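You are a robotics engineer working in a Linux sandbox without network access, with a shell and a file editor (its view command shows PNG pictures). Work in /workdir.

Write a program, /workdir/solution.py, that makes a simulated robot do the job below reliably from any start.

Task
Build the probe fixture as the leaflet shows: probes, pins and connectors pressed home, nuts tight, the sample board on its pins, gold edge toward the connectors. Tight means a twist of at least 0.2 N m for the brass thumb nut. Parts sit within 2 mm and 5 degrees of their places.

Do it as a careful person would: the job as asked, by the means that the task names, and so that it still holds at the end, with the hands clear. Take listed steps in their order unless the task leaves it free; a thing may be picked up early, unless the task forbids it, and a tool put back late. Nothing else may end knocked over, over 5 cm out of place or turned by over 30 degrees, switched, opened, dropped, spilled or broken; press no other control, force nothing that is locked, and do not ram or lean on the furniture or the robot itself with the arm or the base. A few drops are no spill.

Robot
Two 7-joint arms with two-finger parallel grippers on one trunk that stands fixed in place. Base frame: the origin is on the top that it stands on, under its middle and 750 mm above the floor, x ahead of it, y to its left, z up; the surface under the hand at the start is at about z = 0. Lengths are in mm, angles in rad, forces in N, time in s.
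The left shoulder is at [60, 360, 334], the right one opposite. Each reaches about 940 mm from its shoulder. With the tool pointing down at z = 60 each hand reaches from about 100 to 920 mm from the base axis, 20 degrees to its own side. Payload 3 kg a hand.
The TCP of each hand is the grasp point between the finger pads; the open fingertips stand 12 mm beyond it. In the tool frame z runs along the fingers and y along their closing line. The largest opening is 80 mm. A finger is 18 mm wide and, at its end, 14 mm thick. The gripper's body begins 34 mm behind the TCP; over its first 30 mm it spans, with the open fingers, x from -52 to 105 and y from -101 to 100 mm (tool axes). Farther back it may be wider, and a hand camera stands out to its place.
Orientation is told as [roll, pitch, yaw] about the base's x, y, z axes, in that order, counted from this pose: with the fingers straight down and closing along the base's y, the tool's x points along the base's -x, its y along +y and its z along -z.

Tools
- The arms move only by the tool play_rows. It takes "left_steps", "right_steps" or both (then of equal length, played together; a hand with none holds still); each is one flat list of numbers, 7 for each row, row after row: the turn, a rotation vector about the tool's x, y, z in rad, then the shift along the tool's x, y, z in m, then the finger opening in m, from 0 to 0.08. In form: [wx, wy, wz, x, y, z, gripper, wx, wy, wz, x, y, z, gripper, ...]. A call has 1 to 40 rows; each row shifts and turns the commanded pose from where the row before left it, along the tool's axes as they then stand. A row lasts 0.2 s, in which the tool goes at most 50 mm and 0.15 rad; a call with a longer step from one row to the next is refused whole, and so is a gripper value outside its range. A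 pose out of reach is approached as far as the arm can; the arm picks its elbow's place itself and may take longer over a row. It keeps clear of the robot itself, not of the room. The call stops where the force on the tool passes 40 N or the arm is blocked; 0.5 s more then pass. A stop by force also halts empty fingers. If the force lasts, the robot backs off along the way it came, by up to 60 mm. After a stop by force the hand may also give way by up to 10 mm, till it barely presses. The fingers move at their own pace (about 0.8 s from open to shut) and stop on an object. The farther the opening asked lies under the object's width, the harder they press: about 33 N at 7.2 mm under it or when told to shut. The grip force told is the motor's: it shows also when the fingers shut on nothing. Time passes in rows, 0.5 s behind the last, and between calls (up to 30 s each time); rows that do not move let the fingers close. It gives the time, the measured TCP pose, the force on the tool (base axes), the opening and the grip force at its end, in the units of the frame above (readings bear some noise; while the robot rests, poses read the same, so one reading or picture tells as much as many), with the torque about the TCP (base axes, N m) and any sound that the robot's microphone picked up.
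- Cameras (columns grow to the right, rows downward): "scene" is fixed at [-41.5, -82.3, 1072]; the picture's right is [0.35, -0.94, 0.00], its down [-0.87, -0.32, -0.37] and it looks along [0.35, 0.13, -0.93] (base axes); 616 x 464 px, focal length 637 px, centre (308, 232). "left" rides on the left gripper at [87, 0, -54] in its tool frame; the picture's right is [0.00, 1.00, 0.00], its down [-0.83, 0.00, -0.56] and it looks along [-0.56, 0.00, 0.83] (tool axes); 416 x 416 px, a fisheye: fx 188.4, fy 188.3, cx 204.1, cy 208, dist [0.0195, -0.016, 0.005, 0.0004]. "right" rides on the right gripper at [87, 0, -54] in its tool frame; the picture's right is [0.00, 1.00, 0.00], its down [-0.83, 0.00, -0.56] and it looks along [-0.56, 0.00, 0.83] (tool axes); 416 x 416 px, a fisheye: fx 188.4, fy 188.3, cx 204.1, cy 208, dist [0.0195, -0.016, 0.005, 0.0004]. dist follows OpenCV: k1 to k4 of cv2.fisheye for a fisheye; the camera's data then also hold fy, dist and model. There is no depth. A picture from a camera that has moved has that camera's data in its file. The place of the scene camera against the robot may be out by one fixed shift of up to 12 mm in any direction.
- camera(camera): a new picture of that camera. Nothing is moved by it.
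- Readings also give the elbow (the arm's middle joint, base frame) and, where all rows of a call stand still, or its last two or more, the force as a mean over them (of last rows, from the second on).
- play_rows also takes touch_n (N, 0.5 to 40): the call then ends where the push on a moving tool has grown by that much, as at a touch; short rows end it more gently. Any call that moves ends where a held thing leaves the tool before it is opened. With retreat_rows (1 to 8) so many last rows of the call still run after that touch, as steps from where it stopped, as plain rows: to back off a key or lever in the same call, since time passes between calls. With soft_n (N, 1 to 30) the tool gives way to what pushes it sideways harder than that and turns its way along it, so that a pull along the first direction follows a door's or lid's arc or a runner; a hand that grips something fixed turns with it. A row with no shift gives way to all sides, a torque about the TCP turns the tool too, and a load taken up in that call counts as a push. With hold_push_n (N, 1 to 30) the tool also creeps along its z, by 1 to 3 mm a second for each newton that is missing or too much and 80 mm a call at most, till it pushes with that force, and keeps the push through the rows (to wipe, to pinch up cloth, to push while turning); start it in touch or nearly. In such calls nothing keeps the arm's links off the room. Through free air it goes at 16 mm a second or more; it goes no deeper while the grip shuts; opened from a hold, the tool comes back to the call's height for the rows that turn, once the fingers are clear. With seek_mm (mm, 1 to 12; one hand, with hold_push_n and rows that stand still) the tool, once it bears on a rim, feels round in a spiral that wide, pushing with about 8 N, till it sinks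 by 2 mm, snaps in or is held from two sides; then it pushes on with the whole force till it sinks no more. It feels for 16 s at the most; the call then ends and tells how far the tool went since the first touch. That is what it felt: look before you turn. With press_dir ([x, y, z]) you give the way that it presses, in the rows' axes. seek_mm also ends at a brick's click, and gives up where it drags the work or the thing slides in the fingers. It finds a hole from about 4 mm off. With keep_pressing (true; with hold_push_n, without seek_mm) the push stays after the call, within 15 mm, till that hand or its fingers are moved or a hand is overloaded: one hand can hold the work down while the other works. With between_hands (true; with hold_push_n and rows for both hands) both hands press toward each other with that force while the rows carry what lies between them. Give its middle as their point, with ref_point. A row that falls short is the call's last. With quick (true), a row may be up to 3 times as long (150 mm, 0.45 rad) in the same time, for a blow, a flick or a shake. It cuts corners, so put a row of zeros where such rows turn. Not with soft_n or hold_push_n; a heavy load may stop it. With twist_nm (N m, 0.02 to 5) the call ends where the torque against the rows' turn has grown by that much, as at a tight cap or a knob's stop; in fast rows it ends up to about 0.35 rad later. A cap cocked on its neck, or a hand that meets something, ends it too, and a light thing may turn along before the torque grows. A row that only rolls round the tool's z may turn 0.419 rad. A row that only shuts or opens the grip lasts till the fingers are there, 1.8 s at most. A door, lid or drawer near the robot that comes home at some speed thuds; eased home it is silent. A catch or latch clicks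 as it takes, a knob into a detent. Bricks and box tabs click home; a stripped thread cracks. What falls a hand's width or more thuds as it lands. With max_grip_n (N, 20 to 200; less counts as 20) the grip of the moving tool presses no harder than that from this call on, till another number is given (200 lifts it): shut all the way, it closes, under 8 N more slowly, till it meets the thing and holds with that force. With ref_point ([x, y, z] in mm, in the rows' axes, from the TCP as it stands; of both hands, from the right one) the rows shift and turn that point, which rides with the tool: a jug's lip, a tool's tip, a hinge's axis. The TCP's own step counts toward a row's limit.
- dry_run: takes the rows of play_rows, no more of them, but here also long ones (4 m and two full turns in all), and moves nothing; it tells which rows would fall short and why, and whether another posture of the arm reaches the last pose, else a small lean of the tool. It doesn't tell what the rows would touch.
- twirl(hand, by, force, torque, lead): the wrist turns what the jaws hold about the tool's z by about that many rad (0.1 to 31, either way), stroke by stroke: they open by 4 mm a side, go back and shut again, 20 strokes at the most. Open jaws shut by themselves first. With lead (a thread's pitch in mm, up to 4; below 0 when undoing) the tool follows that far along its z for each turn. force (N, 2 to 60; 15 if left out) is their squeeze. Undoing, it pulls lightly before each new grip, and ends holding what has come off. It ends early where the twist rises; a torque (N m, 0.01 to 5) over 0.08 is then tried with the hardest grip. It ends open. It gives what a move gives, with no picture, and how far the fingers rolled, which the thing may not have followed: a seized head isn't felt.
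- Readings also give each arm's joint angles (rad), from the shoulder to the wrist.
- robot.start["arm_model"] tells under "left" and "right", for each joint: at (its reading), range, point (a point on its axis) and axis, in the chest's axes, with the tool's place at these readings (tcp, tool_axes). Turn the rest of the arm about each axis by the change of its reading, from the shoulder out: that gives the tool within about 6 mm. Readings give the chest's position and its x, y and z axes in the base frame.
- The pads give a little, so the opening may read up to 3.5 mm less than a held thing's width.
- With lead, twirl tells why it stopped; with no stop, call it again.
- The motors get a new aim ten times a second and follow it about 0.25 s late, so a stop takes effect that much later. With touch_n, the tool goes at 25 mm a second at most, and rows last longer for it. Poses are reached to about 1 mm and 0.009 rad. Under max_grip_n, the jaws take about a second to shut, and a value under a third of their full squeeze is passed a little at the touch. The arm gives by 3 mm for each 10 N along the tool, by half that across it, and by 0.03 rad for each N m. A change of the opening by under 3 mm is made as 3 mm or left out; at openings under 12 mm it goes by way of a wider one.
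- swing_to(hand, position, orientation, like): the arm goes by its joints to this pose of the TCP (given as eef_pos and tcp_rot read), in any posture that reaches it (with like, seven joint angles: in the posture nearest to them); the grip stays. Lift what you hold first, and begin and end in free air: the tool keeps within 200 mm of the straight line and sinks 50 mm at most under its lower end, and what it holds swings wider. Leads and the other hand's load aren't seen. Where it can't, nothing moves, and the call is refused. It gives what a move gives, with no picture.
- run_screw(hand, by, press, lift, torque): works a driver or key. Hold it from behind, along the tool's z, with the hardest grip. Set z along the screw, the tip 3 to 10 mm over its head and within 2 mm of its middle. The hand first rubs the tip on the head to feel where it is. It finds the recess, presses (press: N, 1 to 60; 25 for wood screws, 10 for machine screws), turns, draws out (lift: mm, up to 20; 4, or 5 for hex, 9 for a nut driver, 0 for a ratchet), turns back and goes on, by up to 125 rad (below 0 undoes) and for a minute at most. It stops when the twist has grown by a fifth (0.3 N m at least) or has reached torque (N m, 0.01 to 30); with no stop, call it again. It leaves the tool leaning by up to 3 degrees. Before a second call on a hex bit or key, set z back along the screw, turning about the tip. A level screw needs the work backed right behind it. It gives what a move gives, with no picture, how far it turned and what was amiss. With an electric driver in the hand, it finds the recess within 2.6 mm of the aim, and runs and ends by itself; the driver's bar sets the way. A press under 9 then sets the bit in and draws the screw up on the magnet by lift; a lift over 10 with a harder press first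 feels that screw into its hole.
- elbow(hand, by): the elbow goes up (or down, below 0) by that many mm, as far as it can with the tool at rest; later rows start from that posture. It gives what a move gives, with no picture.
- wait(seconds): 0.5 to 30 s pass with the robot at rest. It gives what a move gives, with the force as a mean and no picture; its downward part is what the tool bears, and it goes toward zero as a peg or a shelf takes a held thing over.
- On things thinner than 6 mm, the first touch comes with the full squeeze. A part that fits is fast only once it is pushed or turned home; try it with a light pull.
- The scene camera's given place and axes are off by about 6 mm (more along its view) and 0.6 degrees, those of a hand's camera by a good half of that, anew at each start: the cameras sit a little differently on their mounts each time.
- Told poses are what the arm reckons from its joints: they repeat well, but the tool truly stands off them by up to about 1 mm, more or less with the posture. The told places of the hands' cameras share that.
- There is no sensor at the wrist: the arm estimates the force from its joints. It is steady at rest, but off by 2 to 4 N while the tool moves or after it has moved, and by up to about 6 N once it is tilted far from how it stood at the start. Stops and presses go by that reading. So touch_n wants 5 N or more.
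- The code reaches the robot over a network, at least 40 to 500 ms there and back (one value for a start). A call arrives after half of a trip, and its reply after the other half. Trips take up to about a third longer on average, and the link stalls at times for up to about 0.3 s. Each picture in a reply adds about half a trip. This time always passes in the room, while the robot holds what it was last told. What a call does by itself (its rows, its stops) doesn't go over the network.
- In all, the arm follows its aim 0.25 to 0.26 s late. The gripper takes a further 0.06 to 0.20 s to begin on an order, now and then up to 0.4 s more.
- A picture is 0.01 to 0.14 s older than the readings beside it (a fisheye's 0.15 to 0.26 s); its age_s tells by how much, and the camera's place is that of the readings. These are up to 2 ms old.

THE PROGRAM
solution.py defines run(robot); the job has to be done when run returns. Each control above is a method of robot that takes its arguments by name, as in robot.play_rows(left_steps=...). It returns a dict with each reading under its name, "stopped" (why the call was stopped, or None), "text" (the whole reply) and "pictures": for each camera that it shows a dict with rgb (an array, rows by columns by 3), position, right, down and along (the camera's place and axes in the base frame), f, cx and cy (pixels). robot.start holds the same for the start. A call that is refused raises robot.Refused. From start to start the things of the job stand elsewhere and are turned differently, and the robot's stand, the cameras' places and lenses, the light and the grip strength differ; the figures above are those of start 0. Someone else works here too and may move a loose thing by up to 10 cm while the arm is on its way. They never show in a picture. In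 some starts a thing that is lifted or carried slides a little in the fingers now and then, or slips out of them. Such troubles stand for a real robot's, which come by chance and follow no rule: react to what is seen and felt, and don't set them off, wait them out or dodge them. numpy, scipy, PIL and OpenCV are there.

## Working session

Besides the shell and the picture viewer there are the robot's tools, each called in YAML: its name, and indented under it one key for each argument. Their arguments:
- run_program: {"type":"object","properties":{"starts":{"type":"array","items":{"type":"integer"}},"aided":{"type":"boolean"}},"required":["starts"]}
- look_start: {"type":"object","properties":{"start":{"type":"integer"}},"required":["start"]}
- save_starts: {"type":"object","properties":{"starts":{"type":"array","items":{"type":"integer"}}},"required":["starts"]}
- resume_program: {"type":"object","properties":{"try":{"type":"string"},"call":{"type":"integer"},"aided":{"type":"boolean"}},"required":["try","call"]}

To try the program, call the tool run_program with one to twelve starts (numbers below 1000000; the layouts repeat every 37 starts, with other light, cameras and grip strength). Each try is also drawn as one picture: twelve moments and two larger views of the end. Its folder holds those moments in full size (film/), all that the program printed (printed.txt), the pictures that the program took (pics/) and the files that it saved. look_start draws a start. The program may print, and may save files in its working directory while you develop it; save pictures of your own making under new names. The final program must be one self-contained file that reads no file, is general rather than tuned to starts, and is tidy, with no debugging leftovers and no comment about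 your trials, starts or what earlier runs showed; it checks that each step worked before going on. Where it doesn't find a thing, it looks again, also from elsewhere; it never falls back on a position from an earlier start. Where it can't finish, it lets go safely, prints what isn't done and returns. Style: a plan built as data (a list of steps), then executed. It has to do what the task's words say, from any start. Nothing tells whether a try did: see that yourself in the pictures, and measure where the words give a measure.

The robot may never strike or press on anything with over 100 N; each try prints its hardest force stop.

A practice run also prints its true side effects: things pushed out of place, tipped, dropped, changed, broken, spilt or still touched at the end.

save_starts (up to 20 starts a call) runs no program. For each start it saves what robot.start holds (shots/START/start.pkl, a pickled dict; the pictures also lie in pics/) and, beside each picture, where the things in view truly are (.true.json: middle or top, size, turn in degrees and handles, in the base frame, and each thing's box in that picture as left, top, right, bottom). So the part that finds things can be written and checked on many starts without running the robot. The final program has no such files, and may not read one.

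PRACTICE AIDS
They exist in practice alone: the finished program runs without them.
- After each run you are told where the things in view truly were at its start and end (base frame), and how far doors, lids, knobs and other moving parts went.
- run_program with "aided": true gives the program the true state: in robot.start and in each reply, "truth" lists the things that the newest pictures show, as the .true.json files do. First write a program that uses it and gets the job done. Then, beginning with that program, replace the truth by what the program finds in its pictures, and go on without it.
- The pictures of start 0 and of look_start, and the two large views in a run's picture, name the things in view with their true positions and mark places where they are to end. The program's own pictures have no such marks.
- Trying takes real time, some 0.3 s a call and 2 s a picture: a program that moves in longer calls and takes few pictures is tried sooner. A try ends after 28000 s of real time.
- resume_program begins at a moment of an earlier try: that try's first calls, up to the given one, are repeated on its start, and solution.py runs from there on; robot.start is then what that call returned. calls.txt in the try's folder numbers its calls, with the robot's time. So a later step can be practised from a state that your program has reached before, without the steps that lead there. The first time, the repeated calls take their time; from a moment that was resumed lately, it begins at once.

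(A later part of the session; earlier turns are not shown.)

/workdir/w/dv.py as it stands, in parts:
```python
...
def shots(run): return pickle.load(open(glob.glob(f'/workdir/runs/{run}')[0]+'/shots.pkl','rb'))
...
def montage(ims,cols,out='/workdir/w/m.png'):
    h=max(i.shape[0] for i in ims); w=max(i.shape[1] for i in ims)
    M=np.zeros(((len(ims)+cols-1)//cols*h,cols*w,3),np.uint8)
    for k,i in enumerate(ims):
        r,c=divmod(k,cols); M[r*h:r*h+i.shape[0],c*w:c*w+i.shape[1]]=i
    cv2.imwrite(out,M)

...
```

```bash
cd /workdir; cat w/src/50_match.py; cat w/t12.py; cat w/dv.py
```

```text
def weighted(views, middles):
    """Each view with the numbers of the places that it is among the nearest to, and its weight for them."""
    ranges = np.array([length(middles - view.eye.p) for view in views])
    for view, row in zip(views, ranges):
        near = np.flatnonzero(row < 400)
        row[near] *= np.where(view.sees(middles[near]), 1, 3)
    for view, weight in zip(views, (ranges.min(0) / ranges) ** 2):
        near = np.flatnonzero(weight > 0.4)
        for start in range(0, len(near), 2000):
            yield view, near[start:start + 2000], weight[near[start:start + 2000]]


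def colour_share(shape, R, middles, views, width, count=20):
    """For many poses at once: how much of the shape's colours the views show there."""
    shares = 1.0
    for name in dict.fromkeys(shape.tints):
        spots = shape.spots[shape.tints == name] - np.float32(shape.middle)
        spots = spots[np.linspace(0, len(spots) - 1, min(len(spots), count)).astype(int)]
        sums = np.zeros((2, len(R)))
        for view, at, weight in weighted(views, middles):
            pixels = view.project(spots @ np.float32(R[at]).transpose(0, 2, 1) + middles[at, None])
            seen = pick_up(view.clear, pixels)
            sums[:, at] += weight * np.array([pick_up(view.colour(name, width), pixels) * seen, 0.8 * seen + 0.2]).sum(2)
        shares = shares * (sums[0] / sums[1] + (0 if name == shape.solids[0].colour else 0.7))
    return shares


def edge_share(shape, R, middles, views, width, count):
    """For many poses at once: how well about so many points of the shape's edges match the views."""
    sums = np.zeros((2, len(R)))
    for view, at, weight in weighted(views, middles):
        axes = np.float32(R[at]).transpose(0, 2, 1)
        origin = np.float32(middles[at] - R[at] @ shape.middle)[:, None]
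        eyes = ((np.float32(view.eye.p) - origin) @ np.float32(R[at]))[:, 0]
        points, directions, facing = shape.outline(eyes, 1 + len(shape.edges) // count)
        pixels = view.project(points @ axes + origin)
        along = unit(view.project((points + directions) @ axes + origin) - pixels)
        seen = facing * pick_up(view.clear, pixels)
        agreed = -agreement(pick_up(view.lines(width), pixels), along)
        sums[:, at] += weight * np.array([agreed * seen, 0.8 * seen + 0.2 * facing]).sum(2)
    return sums[0] / (sums[1] + 1e-6) + 0.1


def match(thing, views, others=()):
    """How well a placed thing explains the views, from zero to one. A missing edge or colour weighs heavily."""
    shape, pose = thing.shape, thing.pose
    edges, colours, most = np.zeros((2, shape.groups[-1] + 1)), {}, 0
    for view in views:
        weight = (100 / length(view.eye.p - thing.middle)) ** 2
        _, pixels, normals, groups = trace(view, shape, pose, others)
        offsets, clearness = edge_offsets(view, pixels, normals, 1.0)
        np.add.at(edges[0], groups, weight * clearness * np.exp(-0.7 * offsets ** 2))
        np.add.at(edges[1], groups, weight)
        most = max(most, len(groups) / len(shape.edges))
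        tints, fronts = shape.tints_seen(pose.inverse()(view.eye.p))
        spots, seen = pose(shape.spots), unhidden(view, pose(fronts), others)
        for name in set(tints[seen]) - {""}:
            shown = pick_up(view.colour(name), view.project(spots[seen & (tints == name)]))
            colours[name] = colours.get(name, 0) + weight * np.array([shown.sum(), len(shown)])
    if not colours or not edges.any():
        return 0.0
    shares = [(np.sqrt(got * total).sum() / total.sum()) ** 2 for got, total in (edges, np.transpose(list(colours.values())))]
    return np.prod(shares) * min(1, most / 0.15)


def calibrate(pictures):
    """From pictures of an open hand: its camera's place in the tool frame, and the gripper's colour."""
    view = View({**pictures[0], "rgb": np.median([picture["rgb"] for picture in pictures], 0)}, MOUNT)
    shifts = np.array(list(product(np.arange(-10, 10.1, 1.0), repeat=3)))
    tried = PADS, np.tile(np.eye(3), (len(shifts), 1, 1)), PADS.middle + shifts, [view], 1.0
    rough = Pose(p=shifts[np.argmax(edge_share(*tried, 100) * colour_share(*tried))])
    pads = fit(PADS, rough, [view], [0.004] * 3 + [3] * 3, pivot=MOUNT.p)
    return pads.inverse() @ MOUNT, pick_up(blur(view.rgb, 5), view.project(np.array([22, 0, -52])))


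# ---------------------------------------------------------------- finding things

SURE, LIKELY = 0.41, 0.28


def nearest(views, point, count=4):
    """The views that show a point best."""
    ranked = sorted((view for view in views if view.sees(point)), key=lambda view: length(view.eye.p - point))
    return [view for view in ranked[:count] if length(view.eye.p - point) < 2.4 * length(ranked[0].eye.p - point)]


def best_apart(scores, points, apart, count):
    """The numbers of the best scores whose points lie apart."""
    chosen, scores = [], scores.copy()
    while len(chosen) < count and len(scores) and scores.max() > 0:
        chosen.append(scores.argmax())
        scores[length(points - points[chosen[-1]]) < apart] = 0
    return chosen


def seen_from_all(views, points, image_of):
    """The mean, over the nearest views, of what a map made from each view shows at the points."""
    sums = np.zeros((2, len(points)))
    for view, at, weight in weighted(views, points):
        pixels = view.project(points[at])
        sums[:, at] += weight * pick_up(view.clear, pixels) * np.array([pick_up(image_of(view), pixels), 1 + 0 * at])
    return sums[0] / (sums[1] + 0.05)


def promising(shape, middles, views, others):
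    """The free places where the views show the shape's main colour and some edges; lone patches first."""
    reach, tint = min(12, round(np.sort(shape.halves[0])[1] / 3, 1)), shape.solids[0].colour
    merit = seen_from_all(views, middles, lambda view: view.colour(tint, reach))
    merit *= np.tanh(8 * seen_from_all(views, middles, lambda view: view.busy(2.5 * reach)))
    middles, merit = middles[merit > 0.12], merit[merit > 0.12]
    if shape.radius < 50 and len(middles):
        merit *= 1.1 - seen_from_all(views, middles, lambda view: view.colour(tint, 12))
    middles = middles[np.argsort(-merit)]
    for other in others:
        near = np.flatnonzero(length(middles - other.middle) < other.shape.radius + 4)
        middles = np.delete(middles, near[other.gap(middles[near]) < 4], 0)
    return middles[:8000 if tint in ("grey", "steel") else 1200]


def polish(shape, stance, R, middles, views, step):
    """Improves rough poses by trying many around each of them, in ever smaller steps."""
    free = np.array([stance.lean, stance.lean, stance.period > 0, 1, 1, 1.5 * (stance.level is None)])
    trials = np.random.default_rng(0).normal(size=(int(20 * free.sum()), 6)) * free
    trials[0] = 0
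    for size in step * np.array([0.8, 0.55, 0.35, 0.2]):
        tried_R = turn(trials[:, :3] * size / shape.radius) @ R[:, None]
        tried_middles = middles[:, None] + trials[:, 3:] * size
        tried = shape, tried_R.reshape(-1, 3, 3), tried_middles.reshape(-1, 3), views, round(1 + size) / 2
        best = np.arange(len(R)), (edge_share(*tried, 130) * colour_share(*tried)).reshape(len(R), -1).argmax(1)
        R, middles = tried_R[best], tried_middles[best]
    return [Pose(axes, middle - axes @ shape.middle) for axes, middle in zip(R, middles)]


def settle(thing, views, others, shift=3.0):
    """Fits a resting thing to the views, and scores it anew."""
    lean, rise = 0.1 * thing.stance.lean, shift if thing.stance.level is None else 0.7
    thing.pose = fit(thing.shape, thing.pose, views, [lean, lean, 0.2, shift, shift, rise], others)
    thing.score = match(thing, views, others)
    return thing


def search(kind, stance, count, views, area, levels, others):
    """Candidates for a kind of thing in one stance, in an area (least and most x, then y), at about these levels."""
    whole = Shape(*kind.shape.solids, stance.holder) if stance.holder else kind.shape
    shape = whole.from_above(stance.axes)
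    step = float(np.clip(shape.radius / 9, 2.5, 7))
    lift = -((kind.shape.cloud - shape.middle) @ stance.axes.T)[:, 2].min()
    heights = lift + np.array(levels if stance.level is None else [stance.level])
    middles = np.array(list(product(spread(*area[:2], step), spread(*area[2:], step), heights)))
    yaws = spread(-stance.period / 2, stance.period / 2, 1.8 * step / shape.radius)
    middles = promising(shape, middles, views, others)
    if not len(middles):
        return []
    R, middles = np.tile(turn(yaws[:, None] * Z) @ stance.axes, (len(middles), 1, 1)), np.repeat(middles, len(yaws), 0)
    width = round(step) / 2
    if len(R) > 5000:
        rough = (colour_share(shape, R, middles, views, width, 8) if shape.radius > 50
                 else edge_share(shape, R, middles, views, width, 24))
        kept = np.argsort(-rough)[:5000]
        R, middles = R[kept], middles[kept]
    scores = colour_share(shape, R, middles, views, width) * edge_share(shape, R, middles, views, width, 100)
    keys = np.hstack([middles * [1, 1, 0.3], R[:, :, 0] * shape.radius / 2, R[:, :, 2] * shape.radius / 2])
    best = best_apart(scores, keys, 3.5 * step, 2 * count + (2 if shape.radius > 50 else 12))
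    things = [Thing(whole, pose, kind, stance) for pose in (polish(shape, stance, R[best], middles[best], views, step) if best else ())]
    return [settle(thing, nearest(views, thing.middle), others) for thing in things]


def overlap(one, other):
    """Whether two things claim the same space."""
    if length(one.middle - other.middle) > one.shape.radius + other.shape.radius:
        return False
    return any((b.gap(a.pose(a.shape.spots)) < 0).mean() > 0.2 for a, b in ((one, other), (other, one)))


def find(kind, count, views, area, levels, others, stances=None):
    """Up to so many things of a kind, best first. Rarer stances are tried only while some are missing."""
    candidates, best = [], []
    for stance in stances or kind.stances:
        sure = [thing for thing in best if thing.score >= SURE]
        if len(sure) == count:
            break
        candidates += search(kind, stance, count - len(sure), views, area, levels, [*others, *sure])
        best = []
        for thing in sorted(candidates, key=lambda thing: -thing.score):
            if thing.score >= LIKELY and len(best) < count and not any(overlap(thing, t) for t in [*best, *others]):
                best.append(thing)
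    find.last = candidates
    return best


from dv import *
import time
np.set_printoptions(precision=1,suppress=True,linewidth=200)
for run in [f'013_start{a}' for a in sys.argv[1:]]:
    S=shots(run); M=calib(run); T=truth(run); V=views_of(S,[0,1,2,3,4,5,8,9,10,11,12,13,14],M); known=[]; line=[]; t00=time.process_time(); R={}
    for rnd in (0,1):
      for k in KINDS.values():
        pc=np.mean([t.pose.p[1] for t in known if 'probe' in t.kind.name] or [0])-25; n=k.count-sum(t.kind is k for t in known)
        if n==0 or (rnd and 'holder' in k.name): continue
        F=find(k,n,V,(420,600,-300,300) if k.name=='leaflet' else (80,520,-520,650) if not (rnd and k.shape.radius<50) else (80,520,pc-250,pc+250),[17] if k.name in('plate','board') else [5],known,None if rnd else k.stances[:1])
        F=[t for t in F if rnd or t.score>=SURE]; known+=F
        for t in F:
            if k.name=='leaflet': t.shape=LEAFLET_STAND
        R[k]=sorted([c.score for c in find.last if not any(overlap(c,t) for t in known)])[::-1][:1]
    for k in KINDS.values():
        F=[t for t in known if t.kind is k]; tr=[t for t in T if NAMES.get(t['name'],t['name'])==k.name]; out=[]
        for th in F:
            po=th.pose; c=po((k.shape.cloud.min(0)+k.shape.cloud.max(0))/2); d=sorted([(length(c-t['centre']),i) for i,t in enumerate(tr)]); tl=np.degrees(np.arccos(np.clip(po.R[2,2],-1,1)))
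            ok=d and d[0][0]<3 and abs(tl-tr[d[0][1]]['tilt'])<6
            out.append(f"{th.score*100:.0f}"+('' if ok or k.name=='leaflet' or ((not tr or k.name=='nut') and tl<8) else f"<{c-tr[d[0][1]]['centre']} t{tl:.0f}/{tr[d[0][1]]['tilt']}>" if d and d[0][0]<10 else '<?'+descr(k.shape,po)+'>'))
        line.append(f"{k.name[:3]}{k.name[-2:] if 'hol' in k.name else k.name[3:4]} {' '.join(out)}{' MISSING' if len(F)<k.count and 'hol' not in k.name else ''} /{' '.join(f'{r*100:.0f}' for r in R[k])}")
    print(run[9:],f'{time.process_time()-t00:.0f}s','|'.join(line),flush=True)
import sys,glob,pickle; sys.path.insert(0,'/workdir/w')
from sol import *
import sol
def shots(run): return pickle.load(open(glob.glob(f'/workdir/runs/{run}')[0]+'/shots.pkl','rb'))
def toolpose(read,h):
    r=read[h+'_tcp_rot']; return Pose(tool_axes(r[2],r[1],r[0]),read[h+'_eef_pos'])
RUNS=[f'013_start{i}' for i in (1,2,3,6,8,9,12,17,20,24,26,28)]
def overlay(view,items,centre=None,size=60,scale=6,others=(),label=''):
    """upright crop with the traced edges"""
    if centre is None: c=np.array([208,208.]); size=208
    else: c=np.round(view.project(np.array(centre,float)))
    M=np.array([[-scale,0,(c[0]+size)*scale],[0,-scale,(c[1]+size)*scale]],float)
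    im=cv2.warpAffine(np.uint8(view.rgb[:,:,::-1]),M,(int(2*size*scale),int(2*size*scale)),flags=cv2.INTER_CUBIC)
    for k,(sh,po) in enumerate(items):
        _,px,n,_=trace(view,sh,po,others)
        for p,nn in zip(px,n):
            t=np.array([-nn[1],nn[0]])*2.0/scale
            a=M@[*(p-t),1]; b=M@[*(p+t),1]
            cv2.line(im,tuple(int(v*8) for v in a),tuple(int(v*8) for v in b),(255,0,255),1,cv2.LINE_AA,3)
    cv2.putText(im,label,(3,14),0,0.5,(0,255,255),1)
    return im
def montage(ims,cols,out='/workdir/w/m.png'):
    h=max(i.shape[0] for i in ims); w=max(i.shape[1] for i in ims)
    M=np.zeros(((len(ims)+cols-1)//cols*h,cols*w,3),np.uint8)
    for k,i in enumerate(ims):
        r,c=divmod(k,cols); M[r*h:r*h+i.shape[0],c*w:c*w+i.shape[1]]=i
    cv2.imwrite(out,M)

def hand_shape(o):
    f=[block(20,14,-8,12,None,0,s*(o/2+7)) for s in(-1,1)]+[block(20,18,-20,-8,None,0,s*(o/2+14)) for s in(-1,1)]+[block(20,26,-34,-20,None,0,s*(o/2+17)) for s in(-1,1)]
    return Shape(block(44,204,-110,-34),*f,step=50)
NOM=Pose(Rotation.from_matrix(np.array([[0,1,0],[-.8271,0,-.562],[-.562,0,.8271]]).T).as_matrix(),[86.55,0,-53.35])
def mount(e): return NOM.turned(np.array(e[:3]),NOM.p)+np.array(e[3:6])
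def pts_of(view,shape,pose):
    P,D,F=shape.outline(pose.inverse()(view.eye.p)[None]); return pose(P[0]),D[0]@pose.R.T,F[0]
def ba(build,x0,sig,windows=(5,4,3,2,1.5,1,1,1),verbose=False,eps=None):
    """build(x)-> list of (view,shape,pose,others); views' eye set by build (copy)"""
    x=np.array(x0,float); sig=np.array(sig,float)
    for w in windows:
        items=build(x); C=[]
        for v,sh,po,oth in items:
            P,D,F=pts_of(v,sh,po); px=v.project(P); al=v.project(P+D)-px
            k=F&unhidden(v,P,[Thing(sh,po),*oth])&(length(al)>.25*188/length(P-v.eye.p))
            n=unit(al[k])[:,::-1]*[-1,1]
            if k.sum()==0: C.append((k,px[k],n,np.zeros(0),np.zeros(0))); continue
            o,c=edge_offsets(v,px[k],n,w); C.append((k,px[k],n,o,c/(1+(o/(.6*w))**2)/w**2*4))
        J=[]
        for i in range(len(x)):
            d=np.zeros(len(x)); h=min(sig[i]*.3,.2); d[i]=h; col=[]
            if h==0: J.append(np.zeros(sum(len(c[3]) for c in C))); continue
            for (v,sh,po,_),(k,px,n,o,c) in zip(build(x+d),C):
                P=pts_of(v,sh,po)[0]
                col.append(((v.project(P[k])-px)*n).sum(-1)/h*sig[i] if len(P)==len(k) else np.zeros(k.sum()))
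            J.append(np.concatenate(col))
        J=np.array(J).T; o=np.concatenate([c[3] for c in C]); W=np.concatenate([c[4] for c in C])
        H=J.T@(J*W[:,None])+np.eye(len(x))
        x=x+sig*np.linalg.solve(H,J.T@(W*o)-(x-x0)/np.where(sig>0,sig,1))
        if verbose: print(w,len(o),np.sqrt((W*o*o).sum()/W.sum()).round(3),np.round(x,3))
    return x,np.sqrt((W*o*o).sum()/W.sum()),np.sqrt(np.diag(np.linalg.inv(H)))*sig
import copy
def views_of(S,idx,M=NOM):
    out=[]
    for i in idx:
        s=S[i]; T=toolpose(s['read'],s['cam']); v=View(s['pic'],T@M[s['cam']][0],M[s['cam']][1]) if isinstance(M,dict) else View(s['pic'],T@M); v.T=T; v.cam=s['cam']
        v.cover(hand_shape(s['read'][s['cam']+'_opening']),T,grow=1.5 if isinstance(M,dict) else 6); out.append(v)
    return out
def re_eye(v,M,k=1):
    v.lines(0); u=copy.copy(v); u.eye=v.T@M; u.focal=v.focal*np.float32(k); return u
def flat(x,y,z,yaw): return Pose(turn(Z*yaw),[x,y,z])
_cache={}
def calib(run):
    import os
    f=f'/workdir/w/cal_{run}.pkl'
    if os.path.exists(f): return {h:(Pose(*v[:2]),v[2]) for h,v in pickle.load(open(f,'rb')).items()}
    S=shots(run); M={}
    for h in('left','right'):
        P=[s['pic'] for s in S if s['cam']==h and s['read'][h+'_opening']>79.5][:6]
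        if P: M[h]=calibrate(P)
    pickle.dump({h:(m.R,m.p,w) for h,(m,w) in M.items()},open(f,'wb')); return M
def truth(run):
    S=shots(run); T={}
    for s in S:
        for t in s['truth'] or []: T[(t['name'],tuple(t['centre']))]=t
    return list(T.values())

NAMES={'fixture base':'base','white spacer':'spacer','guide plate':'plate','green sample board':'board','locating pin':'pin','brass thumb nut':'nut'}
def descr(sh,po):
    c=po((sh.cloud.min(0)+sh.cloud.max(0))/2)
    return f"({c[0]:.1f},{c[1]:.1f},{c[2]:.1f}) tilt {np.degrees(np.arccos(np.clip(po.R[2,2],-1,1))):.0f} yaw {np.degrees(po.yaw):.0f}"
```

```bash
cd /workdir; cat w/arm1.py w/lib0.py; cat solution.py
```

```text
from lib0 import *
class D2(Dev):
    """keeps track of the commanded pose"""
    def __init__(s,robot):
        super().__init__(robot); s.aim={h:s.pose(h) for h in s.g}; s.doubt={h:1. for h in s.g}
    def go(s,h,p,Rb=None,g=None,step=45,still=0,tag='go',**k):
        p0,Ra=s.aim[h]; p=np.array(p,float)
        if Rb is None: Rb=Ra
        if g is not None: s.g[h]=g/1000
        rv=Rot.from_matrix(Ra.T@Rb).as_rotvec()
        n=int(max(1,np.ceil(np.linalg.norm(p-p0)/step),np.ceil(np.linalg.norm(rv)/0.14)))
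        rows=[];R=Ra
        for i in range(n):
            rows.append(list(rv/n)+list(R.T@(p-p0)/n/1000)+[s.g[h]]); R=R@Rot.from_rotvec(rv/n).as_matrix()
        rows+=[[0]*6+[s.g[h]]]*still
        r=s.rows(h,rows,f'{tag} {np.round(p,1)}',**k); m,Rm=s.pose(h)
        if r['stopped'] or 'hold_push_n' in k or 'soft_n' in k or 'out of reach' in r['text']: s.aim[h]=(m,Rm); s.doubt[h]=9.
        else:
            w=s.doubt[h]/(s.doubt[h]+.4); s.doubt[h]=s.doubt[h]*(1-w)+.002
            s.aim[h]=(p+w*(m-p),Rb@Rot.from_rotvec(w*Rot.from_matrix(Rb.T@Rm).as_rotvec()).as_matrix())
        return r
    def by(s,h,d,**k): return s.go(h,s.aim[h][0]+d,**k)
    def push(s,h,f,n=5,**k): return s.go(h,s.aim[h][0],still=n-1,tag=f'push{f}{k}',hold_push_n=f,**k)
    def call(s,h,name,**k):
        r=super().call(h,name,**k)
        if name!='wait': s.aim[h]=s.pose(h); s.doubt[h]=9.
        return r
import numpy as np, os, time, pickle
from scipy.spatial.transform import Rotation as Rot
R0=np.diag([-1.,1,-1])
def rot(rpy): return Rot.from_euler('xyz',rpy).as_matrix()@R0
def Rz(a): return Rot.from_euler('z',a).as_matrix()
def tool(yaw,pitch=0,roll=0): return rot([roll,pitch,yaw])
class Dev:
    M=False
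    def __init__(s,robot):
        s.robot=robot; s.r=robot.start; s.g={'left':0.08,'right':0.08}; s.shots=[]
        if 'left_eef_pos' not in s.r: s.r=robot.wait(seconds=0.5)
        for h in s.g: s.g[h]=min(0.08,round(s.r[h+'_opening']+0.1)/1000) if s.r[h+'_grip_force']<5 else 0.0
    def pose(s,h): return np.array(s.r[h+'_eef_pos']), rot(s.r[h+'_tcp_rot'])
    def log(s,*a):
        with open('log.txt','a') as f: print(*a,file=f)
    def say(s,h,tag):
        r=s.r; s.log(f"{tag} t={r['clock']} p={r[h+'_eef_pos']} r={r[h+'_tcp_rot']} F={r[h+'_wrist_force']} o={r[h+'_opening']} g={r[h+'_grip_force']} {r['stopped'] or ''}".replace(', ',',')+(f" M={r[h+'_moment']}" if s.M else ''))
        ex=[l for l in r["text"].split("\n") if not l.startswith(("stopped","stops so",'clock','left_','right_','chest','left joints','right joints'))]
        if ex: s.log('   |',' | '.join(ex))
    def rows(s,h,rows,tag='rows',**k):
        s.r=s.robot.play_rows(**{h+'_steps':[float(x) for r in rows for x in r]},**k); s.say(h,tag); return s.r
    def go(s,h,p,Rb=None,g=None,step=40,still=0,tag='go',**k):
        p0,Ra=s.pose(h); p=np.array(p,float)
        if Rb is None: Rb=Ra
        if g is not None: s.g[h]=g/1000
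        rv=Rot.from_matrix(Ra.T@Rb).as_rotvec()
        n=int(max(1,np.ceil(np.linalg.norm(p-p0)/step),np.ceil(np.linalg.norm(rv)/0.14)))
        rows=[];R=Ra
        for i in range(n):
            rows.append(list(rv/n)+list(R.T@(p-p0)/n/1000)+[s.g[h]])
            R=R@Rot.from_rotvec(rv/n).as_matrix()
        rows+=[[0]*6+[s.g[h]]]*still
        return s.rows(h,rows,f'{tag} {np.round(p,1)}',**k)
    def shift(s,h,d,n=1,still=0,**k):
        R=s.pose(h)[1]
        return s.rows(h,[[0,0,0]+list(R.T@np.array(d,float)/n/1000)+[s.g[h]]]*n+[[0]*6+[s.g[h]]]*still,f'shift {d}',**k)
    def grip(s,h,g,n=1,**k):
        s.g[h]=g/1000
        return s.rows(h,[[0]*6+[s.g[h]]]*n,f'grip {g}',**k)
    def call(s,h,name,**k):
        s.r=getattr(s.robot,name)(**k); s.say(h,name); return s.r
    def cam(s,c,tag=''):
        r=s.robot.camera(camera=c); P=r['pictures'][c]
        s.shots.append(dict(cam=c,pic=P,tag=tag,read={k:v for k,v in s.r.items() if k not in('pictures','text')},truth=r.get('truth')))
        pickle.dump(s.shots,open('shots.pkl','wb'))
        s.log('cam',len(s.shots)-1,c,tag,P['position'],P['age_s'])
        return r
    def look(s,h,target,dist,yaw,pitch,tag=''):
        R=tool(yaw,pitch); al=R@np.array([-0.562,0,0.827]); c=np.array(target)-al*dist
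        s.go(h,c-R@np.array([87,0,-54.]),R,still=2); return s.cam(h,tag)

    def fine(s,h,p,R,tol=0.25,n=3):
        for i in range(n):
            if np.linalg.norm(s.pose(h)[0][:2]-np.array(p)[:2])<tol: break
            s.go(h,p,R,tag='fine')
def fr(x,y,yaw):
    return lambda a,b,z: np.array([x,y,0])+Rz(np.radians(yaw))@np.array([a,b,z],float)
import sys; sys.path.insert(0,'/workdir/w')
from arm1 import *
def run(robot):
    d=D2(robot); Z=np.array([0,0,1.]); A,B='right','left'
    for h in d.g:
        p=d.pose(h)[0]; d.go(h,[p[0]-20,p[1],max(p[2],340)],tool(0))
    d.go(B,[380,330,340]); d.go(B,[380,220,340],tool(-np.pi/2,-.9))
    d.go(A,[380,0,250],still=2); d.cam(B,'side')
    d.go(A,[380,0,250],tool(np.pi/2),still=2); d.cam(B,'back')
    d.go(B,[360,200,350],tool(-np.pi/2,-np.pi/4),g=32)
    R=tool(np.pi/2); p=np.array([387,-252.5,12.5])
    d.go(A,p+Z*140,R,g=32); d.go(A,p+Z*35,R); d.cam(A,'pre'); d.go(A,p,R,step=5,touch_n=6); d.cam(A,'at'); d.grip(A,0); d.by(A,Z*30,step=10); d.by(A,Z*150); d.cam(A,'held')
    RA=tool(np.pi/2,-np.pi/4); RB=tool(-np.pi/2,-np.pi/4); pa=np.array([360,0,250.])
    d.go(A,pa,RA); pb=pa-23*RA[:,0]+3.5*RA[:,2]
    for k in(80,50,30,15,0):
        d.go(B,pb-k*RB[:,2],RB,step=5 if k<50 else 30,touch_n=8)
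        if k in(30,0): d.cam(B,f'b{k}'); d.cam(A,f'a{k}'); d.cam('scene')
    d.grip(B,0); d.cam(B,'both'); d.grip(A,30); d.by(A,-RA[:,2]*50,step=10); d.cam(B,'has'); d.cam(A,'has')
    d.go(A,[380,-350,300],tool(0),g=80)
    R=tool(-.9); Bs=fr(315,115,-90)
    d.go(B,Bs(86,58,200),R); d.go(B,Bs(86,58,115),R); d.cam(B,'hover')
    r=d.go(B,Bs(86,58,67),R,step=5,touch_n=6)
    if r['stopped']: d.push(B,8,seek_mm=4)
    d.cam(B,'in'); d.grip(B,26); d.by(B,Z*60,step=20)
```

View /workdir/start0/pics/000_scene.png

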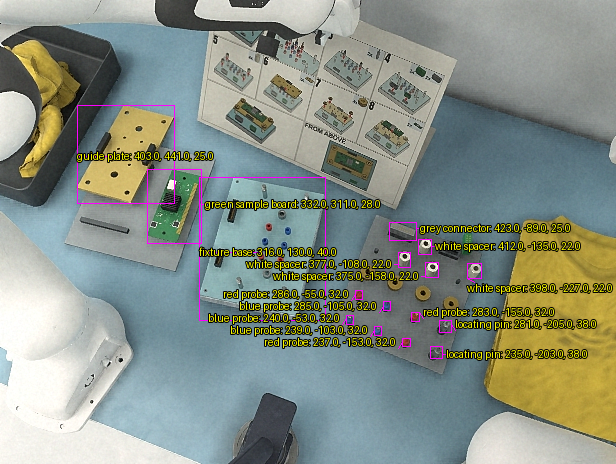

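```bash
cd /workdir; ls runs; ls runs/014_start9 runs/014_start9/pics | head -60; cat runs/014_start9/log.txt | head -50; cat w/tab.py | head -30
```

```text
002_start1
004_start0
005_start0
006_start0
007_start0
008_start0
009_start0
010_start0
011_start0
012_start0
013_start1
013_start12
013_start17
013_start2
013_start20
013_start24
013_start26
013_start28
013_start3
013_start6
013_start8
013_start9
014_start9
runs/014_start9:
calls.txt
film
film.png
log.txt
pics
printed.txt
shots.pkl
solution.py

runs/014_start9/pics:
000_left.json
000_left.png
000_right.json
000_right.png
000_scene.json
000_scene.png
008_left.json
008_left.png
010_left.json
010_left.png
015_right.json
015_right.png
018_right.json
018_right.png
023_right.json
023_right.png
029_left.json
029_left.png
030_right.json
030_right.png
032_scene.json
032_scene.png
035_left.json
035_left.png
036_right.json
036_right.png
037_scene.json
037_scene.png
039_left.json
039_left.png
043_left.json
043_left.png
044_right.json
044_right.png
049_left.json
049_left.png
051_left.json
051_left.png
go [533.2  86.3 340. ] t=1.1 p=[532.8,85.6,339.8] r=[0.0,-0.002,0.0] F=[-0.5,0.5,1.1] o=79.9 g=0.0 
go [ 412.1 -348.6  340. ] t=2.5 p=[411.8,-348.2,340.6] r=[0.0,-0.004,0.0] F=[-1.2,1.5,1.2] o=79.9 g=0.0 
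go [380. 330. 340.] t=5.6 p=[381.6,330.2,341.0] r=[0.0,0.0,0.0] F=[-0.3,0.4,1.2] o=79.9 g=0.0 
go [380. 220. 340.] t=9.3 p=[380.9,219.7,340.3] r=[0.002,-0.901,-1.571] F=[-3.9,0.6,-0.1] o=79.9 g=0.1 
go [380.   0. 250.] t=12.4 p=[379.2,-0.4,249.9] r=[-0.002,0.0,0.0] F=[-0.8,2.1,-1.2] o=79.9 g=0.1 
cam 0 left side [380.6 315.7 305.3] 0.182
go [380.   0. 250.] t=16.8 p=[379.5,-0.1,249.4] r=[0.004,0.003,1.567] F=[0.1,1.2,-1.2] o=79.9 g=0.1 
cam 1 left back [380.6 315.8 305.3] 0.189
go [360. 200. 350.] t=19.9 p=[360.1,200.7,351.0] r=[-0.007,-0.783,-1.563] F=[-1.9,0.2,0.1] o=32.3 g=0.1 
go [ 387.  -252.5  152.5] t=22.2 p=[387.1,-253.1,151.6] r=[0.0,-0.005,1.574] F=[1.1,2.0,-1.2] o=32.3 g=0.1 
go [ 387.  -252.5   47.5] t=23.7 p=[387.2,-252.8,47.5] r=[0.0,-0.002,1.572] F=[-1.0,0.9,0.2] o=32.3 g=0.0 
cam 2 right pre [ 386.8 -338.5  101.1] 0.206
go [ 387.  -252.5   12.5] t=26.9 p=[387.1,-252.8,12.5] r=[0.0,-0.002,1.572] F=[-0.3,1.4,0.1] o=32.3 g=0.0 
cam 3 right at [ 386.7 -338.5   65.6] 0.2
grip 0 t=28.8 p=[387.0,-252.8,12.4] r=[0.0,-0.002,1.572] F=[-0.9,1.6,-0.5] o=16.2 g=28.1 
go [ 387.  -252.5   42.5] t=30.4 p=[386.7,-253.2,42.1] r=[0.0,-0.002,1.572] F=[0.9,2.1,-2.4] o=15.8 g=28.1 
go [ 387.  -252.6  192.4] t=32.1 p=[386.2,-253.1,192.5] r=[0.0,-0.002,1.572] F=[-1.1,0.6,-0.8] o=15.8 g=28.0 
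cam 4 right held [ 386.1 -338.6  245.4] 0.217
go [360.   0. 250.] t=35.0 p=[359.7,0.1,249.8] r=[0.002,-0.787,1.574] F=[-1.2,0.6,-1.1] o=15.8 g=28.0 
go [360.   75.3 320.4] t=41.1 p=[359.9,76.0,320.3] r=[-0.002,-0.789,-1.569] F=[-2.8,0.3,0.4] o=32.3 g=0.1 
go [360.   54.1 299.1] t=43.3 p=[359.4,54.7,299.4] r=[-0.002,-0.789,-1.567] F=[-2.8,1.4,0.2] o=32.3 g=0.1 
go [360.  40. 285.] t=45.2 p=[359.9,40.8,284.6] r=[-0.002,-0.789,-1.569] F=[-1.5,1.4,0.3] o=32.3 g=0.0 
cam 5 left b30 [359.5 139.9 260.4] 0.181
cam 6 right a30 [359.4 -98.2 226.2] 0.195
cam 7 scene  [ 51.7 783.3 768.2] 0.077
go [360.   29.3 274.4] t=49.0 p=[359.1,30.2,274.0] r=[-0.002,-0.789,-1.567] F=[-2.5,0.7,0.5] o=32.3 g=0.1 
go [360.   18.7 263.8] t=50.7 p=[359.6,19.4,263.7] r=[-0.002,-0.789,-1.567] F=[-2.5,-0.7,0.4] o=32.3 g=0.1 
cam 8 left b0 [359.1 118.2 239.4] 0.195
cam 9 right a0 [359.4 -98.3 226.2] 0.218
cam 10 scene  [ 51.7 783.3 768.2] 0.104
grip 0 t=54.0 p=[359.7,19.2,263.6] r=[-0.008,-0.78,-1.562] F=[-1.5,-0.4,0.1] o=16.2 g=27.5 
cam 11 left both [359.3 118.1 239.9] 0.178
grip 30 t=56.2 p=[359.6,-0.3,249.7] r=[0.0,-0.785,1.575] F=[-1.6,2.7,-0.1] o=30.0 g=0.1 
go [360.  -35.3 285.3] t=58.1 p=[359.8,-35.8,285.1] r=[0.0,-0.787,1.574] F=[-1.4,2.3,-0.2] o=30.0 g=0.1 
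cam 12 left has [359.2 118.1 239.9] 0.172
cam 13 right has [ 359.5 -133.5  261.5] 0.192
go [ 380. -350.  300.] t=63.1 p=[378.6,-349.9,300.2] r=[-0.003,0.002,-0.005] F=[-0.5,1.7,-1.4] o=79.9 g=0.0 
go [373.  29. 200.] t=65.6 p=[372.8,29.8,199.5] r=[0.004,0.003,-0.902] F=[0.4,-0.4,-0.3] o=16.2 g=27.5 
go [373.  29. 115.] t=66.9 p=[373.0,29.5,114.6] r=[0.003,0.0,-0.903] F=[-0.4,0.3,0.6] o=16.2 g=28.1 
cam 14 left hover [318.7  97.5 167.7] 0.183
go [373.  29.  67.] t=70.5 p=[372.8,29.2,66.5] r=[0.003,0.002,-0.903] F=[-0.1,-0.8,0.8] o=16.2 g=27.8 
cam 15 left in [318.8  96.8 119.5] 0.193
grip 26 t=72.5 p=[372.6,29.3,66.6] r=[0.003,0.002,-0.904] F=[0.0,-0.7,0.8] o=26.1 g=0.0 
go [373.  29. 127.] t=74.0 p=[372.5,29.6,126.2] r=[0.003,0.002,-0.904] F=[-0.1,-0.2,-0.5] o=26.1 g=0.0 
import json,glob,collections
names=collections.Counter()
for s in range(37):
    T={}
    for c in ('scene','left','right'):
        for t in json.load(open(f'shots/{s}/pics/000_{c}.true.json'))['things']:
            T[(t['name'],tuple(t['centre']))]=t
    out=[]
    for (n,c),t in sorted(T.items()):
        names[n]+=1
        if 'probe' in n or 'locating' in n: continue
        if n=='white spacer' and t['tilt']==0 and t['foot_top_z'][0]==7: continue
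        extra={k:v for k,v in t.items() if k not in('name','centre','size','yaw','tilt','foot_top_z','box')}
        nn=''.join(w[:3] for w in n.split())
        out.append(f"{nn}{tuple(int(x) for x in c)} y{t['yaw']:.0f}"+(f" t{t['tilt']}" if t['tilt'] else '')+(f" z{t['foot_top_z'][0]:.0f}" if 'base' not in n and 'board' not in n else '')+(str(extra) if extra else ''))
    print(s,'; '.join(out))
print(names)
```

```bash
cd /workdir; python3 w/tab.py | cut -c1-420; cd w; cat > t19.py <<'E'
from dv import *
S=shots('013_start9')
montage([np.uint8(s['pic']['rgb'][::-1,::-1,::-1]) for s in [S[i] for i in (0,1,2,3,4,5,8,9,10,11,12,13)]],4)
E
python3 t19.py
```

```text
0 fixbas(316, 130, 40) y-172; gresamboa(332, 311, 28) y6; grecon(423, -89, 25) y-92 z11; guipla(403, 441, 25) y-176 t9 z0
1 fixbas(315, 165, 40) y-90; gresamboa(294, 349, 28) y-3; grecon(427, -40, 25) y-90 z11; guipla(212, 491, 24) y11 t8 z0
2 fixbas(315, 165, 40) y-90; gresamboa(298, 360, 28) y3; grecon(405, 5, 14) y-109 t90 z7; guipla(252, 497, 27) y171 z17
3 fixbas(308, 106, 40) y158; gresamboa(287, 301, 28) y8; grecon(392, -114, 21) y85 z7; guipla(227, 432, 27) y-1 z17; whispa(468, -115, 8) y90 t90 z0
4 fixbas(264, 196, 40) y178; gresamboa(319, 351, 28) y-3; grecon(427, -40, 25) y-90 z11; guipla(300, 492, 27) y-13 z17
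5 fixbas(250, 174, 40) y162; gresamboa(287, 377, 28) y7; grecon(427, -46, 25) y-95 z11; guipla(272, 487, 27) y7 z17
6 fixbas(300, 184, 40) y171; gresamboa(335, 404, 28) y0; grecon(427, 10, 25) y-90 z11; guipla(417, 543, 25) y-20 t8 z0; whispa(396, -155, 8) y3 t90 z-3
7 fixbas(280, 182, 40) y-162; gresamboa(311, 366, 28) y3; grecon(427, -40, 25) y-90 z11; guipla(385, 480, 25) y-168 t8 z0
8 fixbas(315, 215, 40) y-90; gresamboa(332, 408, 28) y-2; grecon(427, 10, 25) y-90 z11; guipla(409, 570, 25) y-3 t17 z0
9 fixbas(315, 115, 40) y-90; gresamboa(336, 301, 28) y2; grecon(369, -174, 14) y102 t90 z7; guipla(404, 434, 26) y159 t9 z0; whispa(387, -244, 8) y-177 t90 z0
10 fixbas(282, 215, 40) y19; gresamboa(280, 433, 28) y5; grecon(402, -69, 14) y68 t90 z7; guipla(271, 544, 27) y5 z17
11 fixbas(276, 165, 40) y-100; gresamboa(324, 374, 28) y-4; grecon(427, -40, 25) y-90 z11; guipla(332, 485, 27) y-4 z17
12 fixbas(361, 107, 40) y99; gresamboa(264, 312, 28) y-9; grecon(427, -90, 25) y-90 z11; guipla(231, 423, 26) y167 t5 z7; whispa(439, -259, 8) y4 t90 z0
13 fixbas(234, 163, 40) y76; gresamboa(327, 379, 28) y-4; grecon(427, -40, 25) y-90 z11; guipla(271, 492, 27) y-3 z17; whispa(260, -209, 8) y4 t90 z0
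14 fixbas(315, 165, 40) y-90; gresamboa(315, 367, 28) y15; grecon(431, -38, 25) y-89 z11; guipla(249, 492, 27) y-162 z17
15 fixbas(315, 115, 40) y-90; gresamboa(322, 318, 28) y7; grecon(427, -90, 25) y-90 z11; guipla(235, 476, 24) y-178 t16 z0
16 fixbas(271, 163, 40) y161; gresamboa(320, 383, 28) y-1; grecon(427, -40, 25) y-90 z11; guipla(323, 494, 27) y-1 z17; whispa(192, -151, 8) y-97 t90 z-3
17 fixbas(235, 163, 40) y83; gresamboa(327, 360, 28) y4; grecon(402, -82, 21) y35 z7; guipla(319, 471, 27) y4 z17; whispa(130, -160, 15) y-65 z0; whispa(459, -206, 8) y26 t90 z0
18 fixbas(248, 64, 40) y-165; gresamboa(325, 249, 28) y0; grecon(387, -131, 21) y143 z7; guipla(333, 394, 27) y-13 z17; whispa(442, -309, 8) y24 t90 z-3
19 fixbas(315, 215, 40) y-90; gresamboa(318, 399, 28) y-7; grecon(401, -4, 25) y1 z11; guipla(278, 559, 26) y175 t5 z7; whispa(414, -155, 8) y-2 t90 z0
20 fixbas(315, 165, 40) y-90; gresamboa(278, 381, 28) y11; grecon(458, -16, 9) y-92 t100 z0; guipla(275, 518, 27) y-2 z17; whispa(470, -93, 8) y-89 t90 z0
21 fixbas(221, 30, 40) y174; gresamboa(283, 249, 28) y4; grecon(443, -93, 21) y57 z7; guipla(335, 373, 26) y-169 t5 z7
22 fixbas(343, 177, 40) y-174; gresamboa(331, 352, 28) y-2; grecon(330, -165, 21) y-27 z7; guipla(276, 493, 26) y169 t5 z7
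23 fixbas(233, 69, 40) y157; gresamboa(331, 269, 28) y1; grecon(427, -140, 25) y-90 z11; guipla(391, 397, 27) y0 z17; whispa(192, -277, 8) y93 t90 z-3
24 fixbas(223, 61, 40) y-14; gresamboa(304, 281, 28) y-1; grecon(427, -140, 25) y-90 z11; guipla(305, 392, 27) y-1 z17
25 fixbas(264, 140, 40) y175; gresamboa(327, 379, 28) y-5; grecon(427, -40, 25) y-90 z11; guipla(241, 512, 23) y-177 t7 z0; whispa(374, -207, 8) y177 t90 z-3
26 fixbas(260, -151, 40) y16; gresamboa(295, 63, 28) y-6; grecon(419, -290, 21) y-96 z7; guipla(234, 178, 26) y-180 t9 z0
27 fixbas(324, 184, 40) y-11; gresamboa(316, 387, 28) y-5; grecon(458, -77, 12) y-165 t93 z0; guipla(325, 497, 27) y-5 z17
28 fixbas(313, 149, 40) y1; gresamboa(295, 354, 28) y-7; grecon(364, -50, 21) y11 z7; guipla(406, 483, 24) y0 t8 z0
29 fixbas(289, 146, 40) y-168; gresamboa(344, 384, 28) y8; grecon(427, -40, 25) y-90 z11; guipla(273, 492, 26) y15 t5 z7
30 fixbas(224, 168, 40) y145; gresamboa(281, 399, 28) y-2; grecon(461, -17, 11) y110 t102 z0; guipla(285, 510, 27) y-2 z17; whispa(192, -193, 8) y92 t90 z-3
31 fixbas(315, 165, 40) y-90; gresamboa(261, 370, 28) y-9; grecon(427, -40, 25) y-90 z11; guipla(279, 479, 27) y-9 z17
32 fixbas(254, 166, 40) y-150; gresamboa(335, 354, 28) y0; grecon(427, -40, 25) y-90 z11; guipla(406, 491, 26) y-20 t9 z0; whispa(193, -185, 8) y-88 t90 z-3
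33 fixbas(315, 215, 40) y-90; gresamboa(295, 412, 28) y7; grecon(427, 10, 25) y-90 z11; guipla(282, 523, 27) y7 z17
34 fixbas(270, 196, 40) y-175; gresamboa(290, 372, 28) y-8; grecon(427, -40, 25) y-90 z11; guipla(306, 482, 27) y-8 z17
35 fixbas(278, 150, 40) y-96; gresamboa(261, 356, 28) y-7; grecon(427, -40, 25) y-90 z11; guipla(283, 489, 27) y12 z17; whispa(377, -209, 8) y-179 t90 z-3
36 fixbas(236, 162, 40) y-154; gresamboa(283, 373, 28) y4; grecon(427, -40, 25) y-90 z11; guipla(275, 483, 27) y4 z17
Counter({'white spacer': 148, 'blue probe': 111, 'red probe': 111, 'locating pin': 74, 'fixture base': 37, 'green sample board': 37, 'grey connector': 37, 'guide plate': 37})
```

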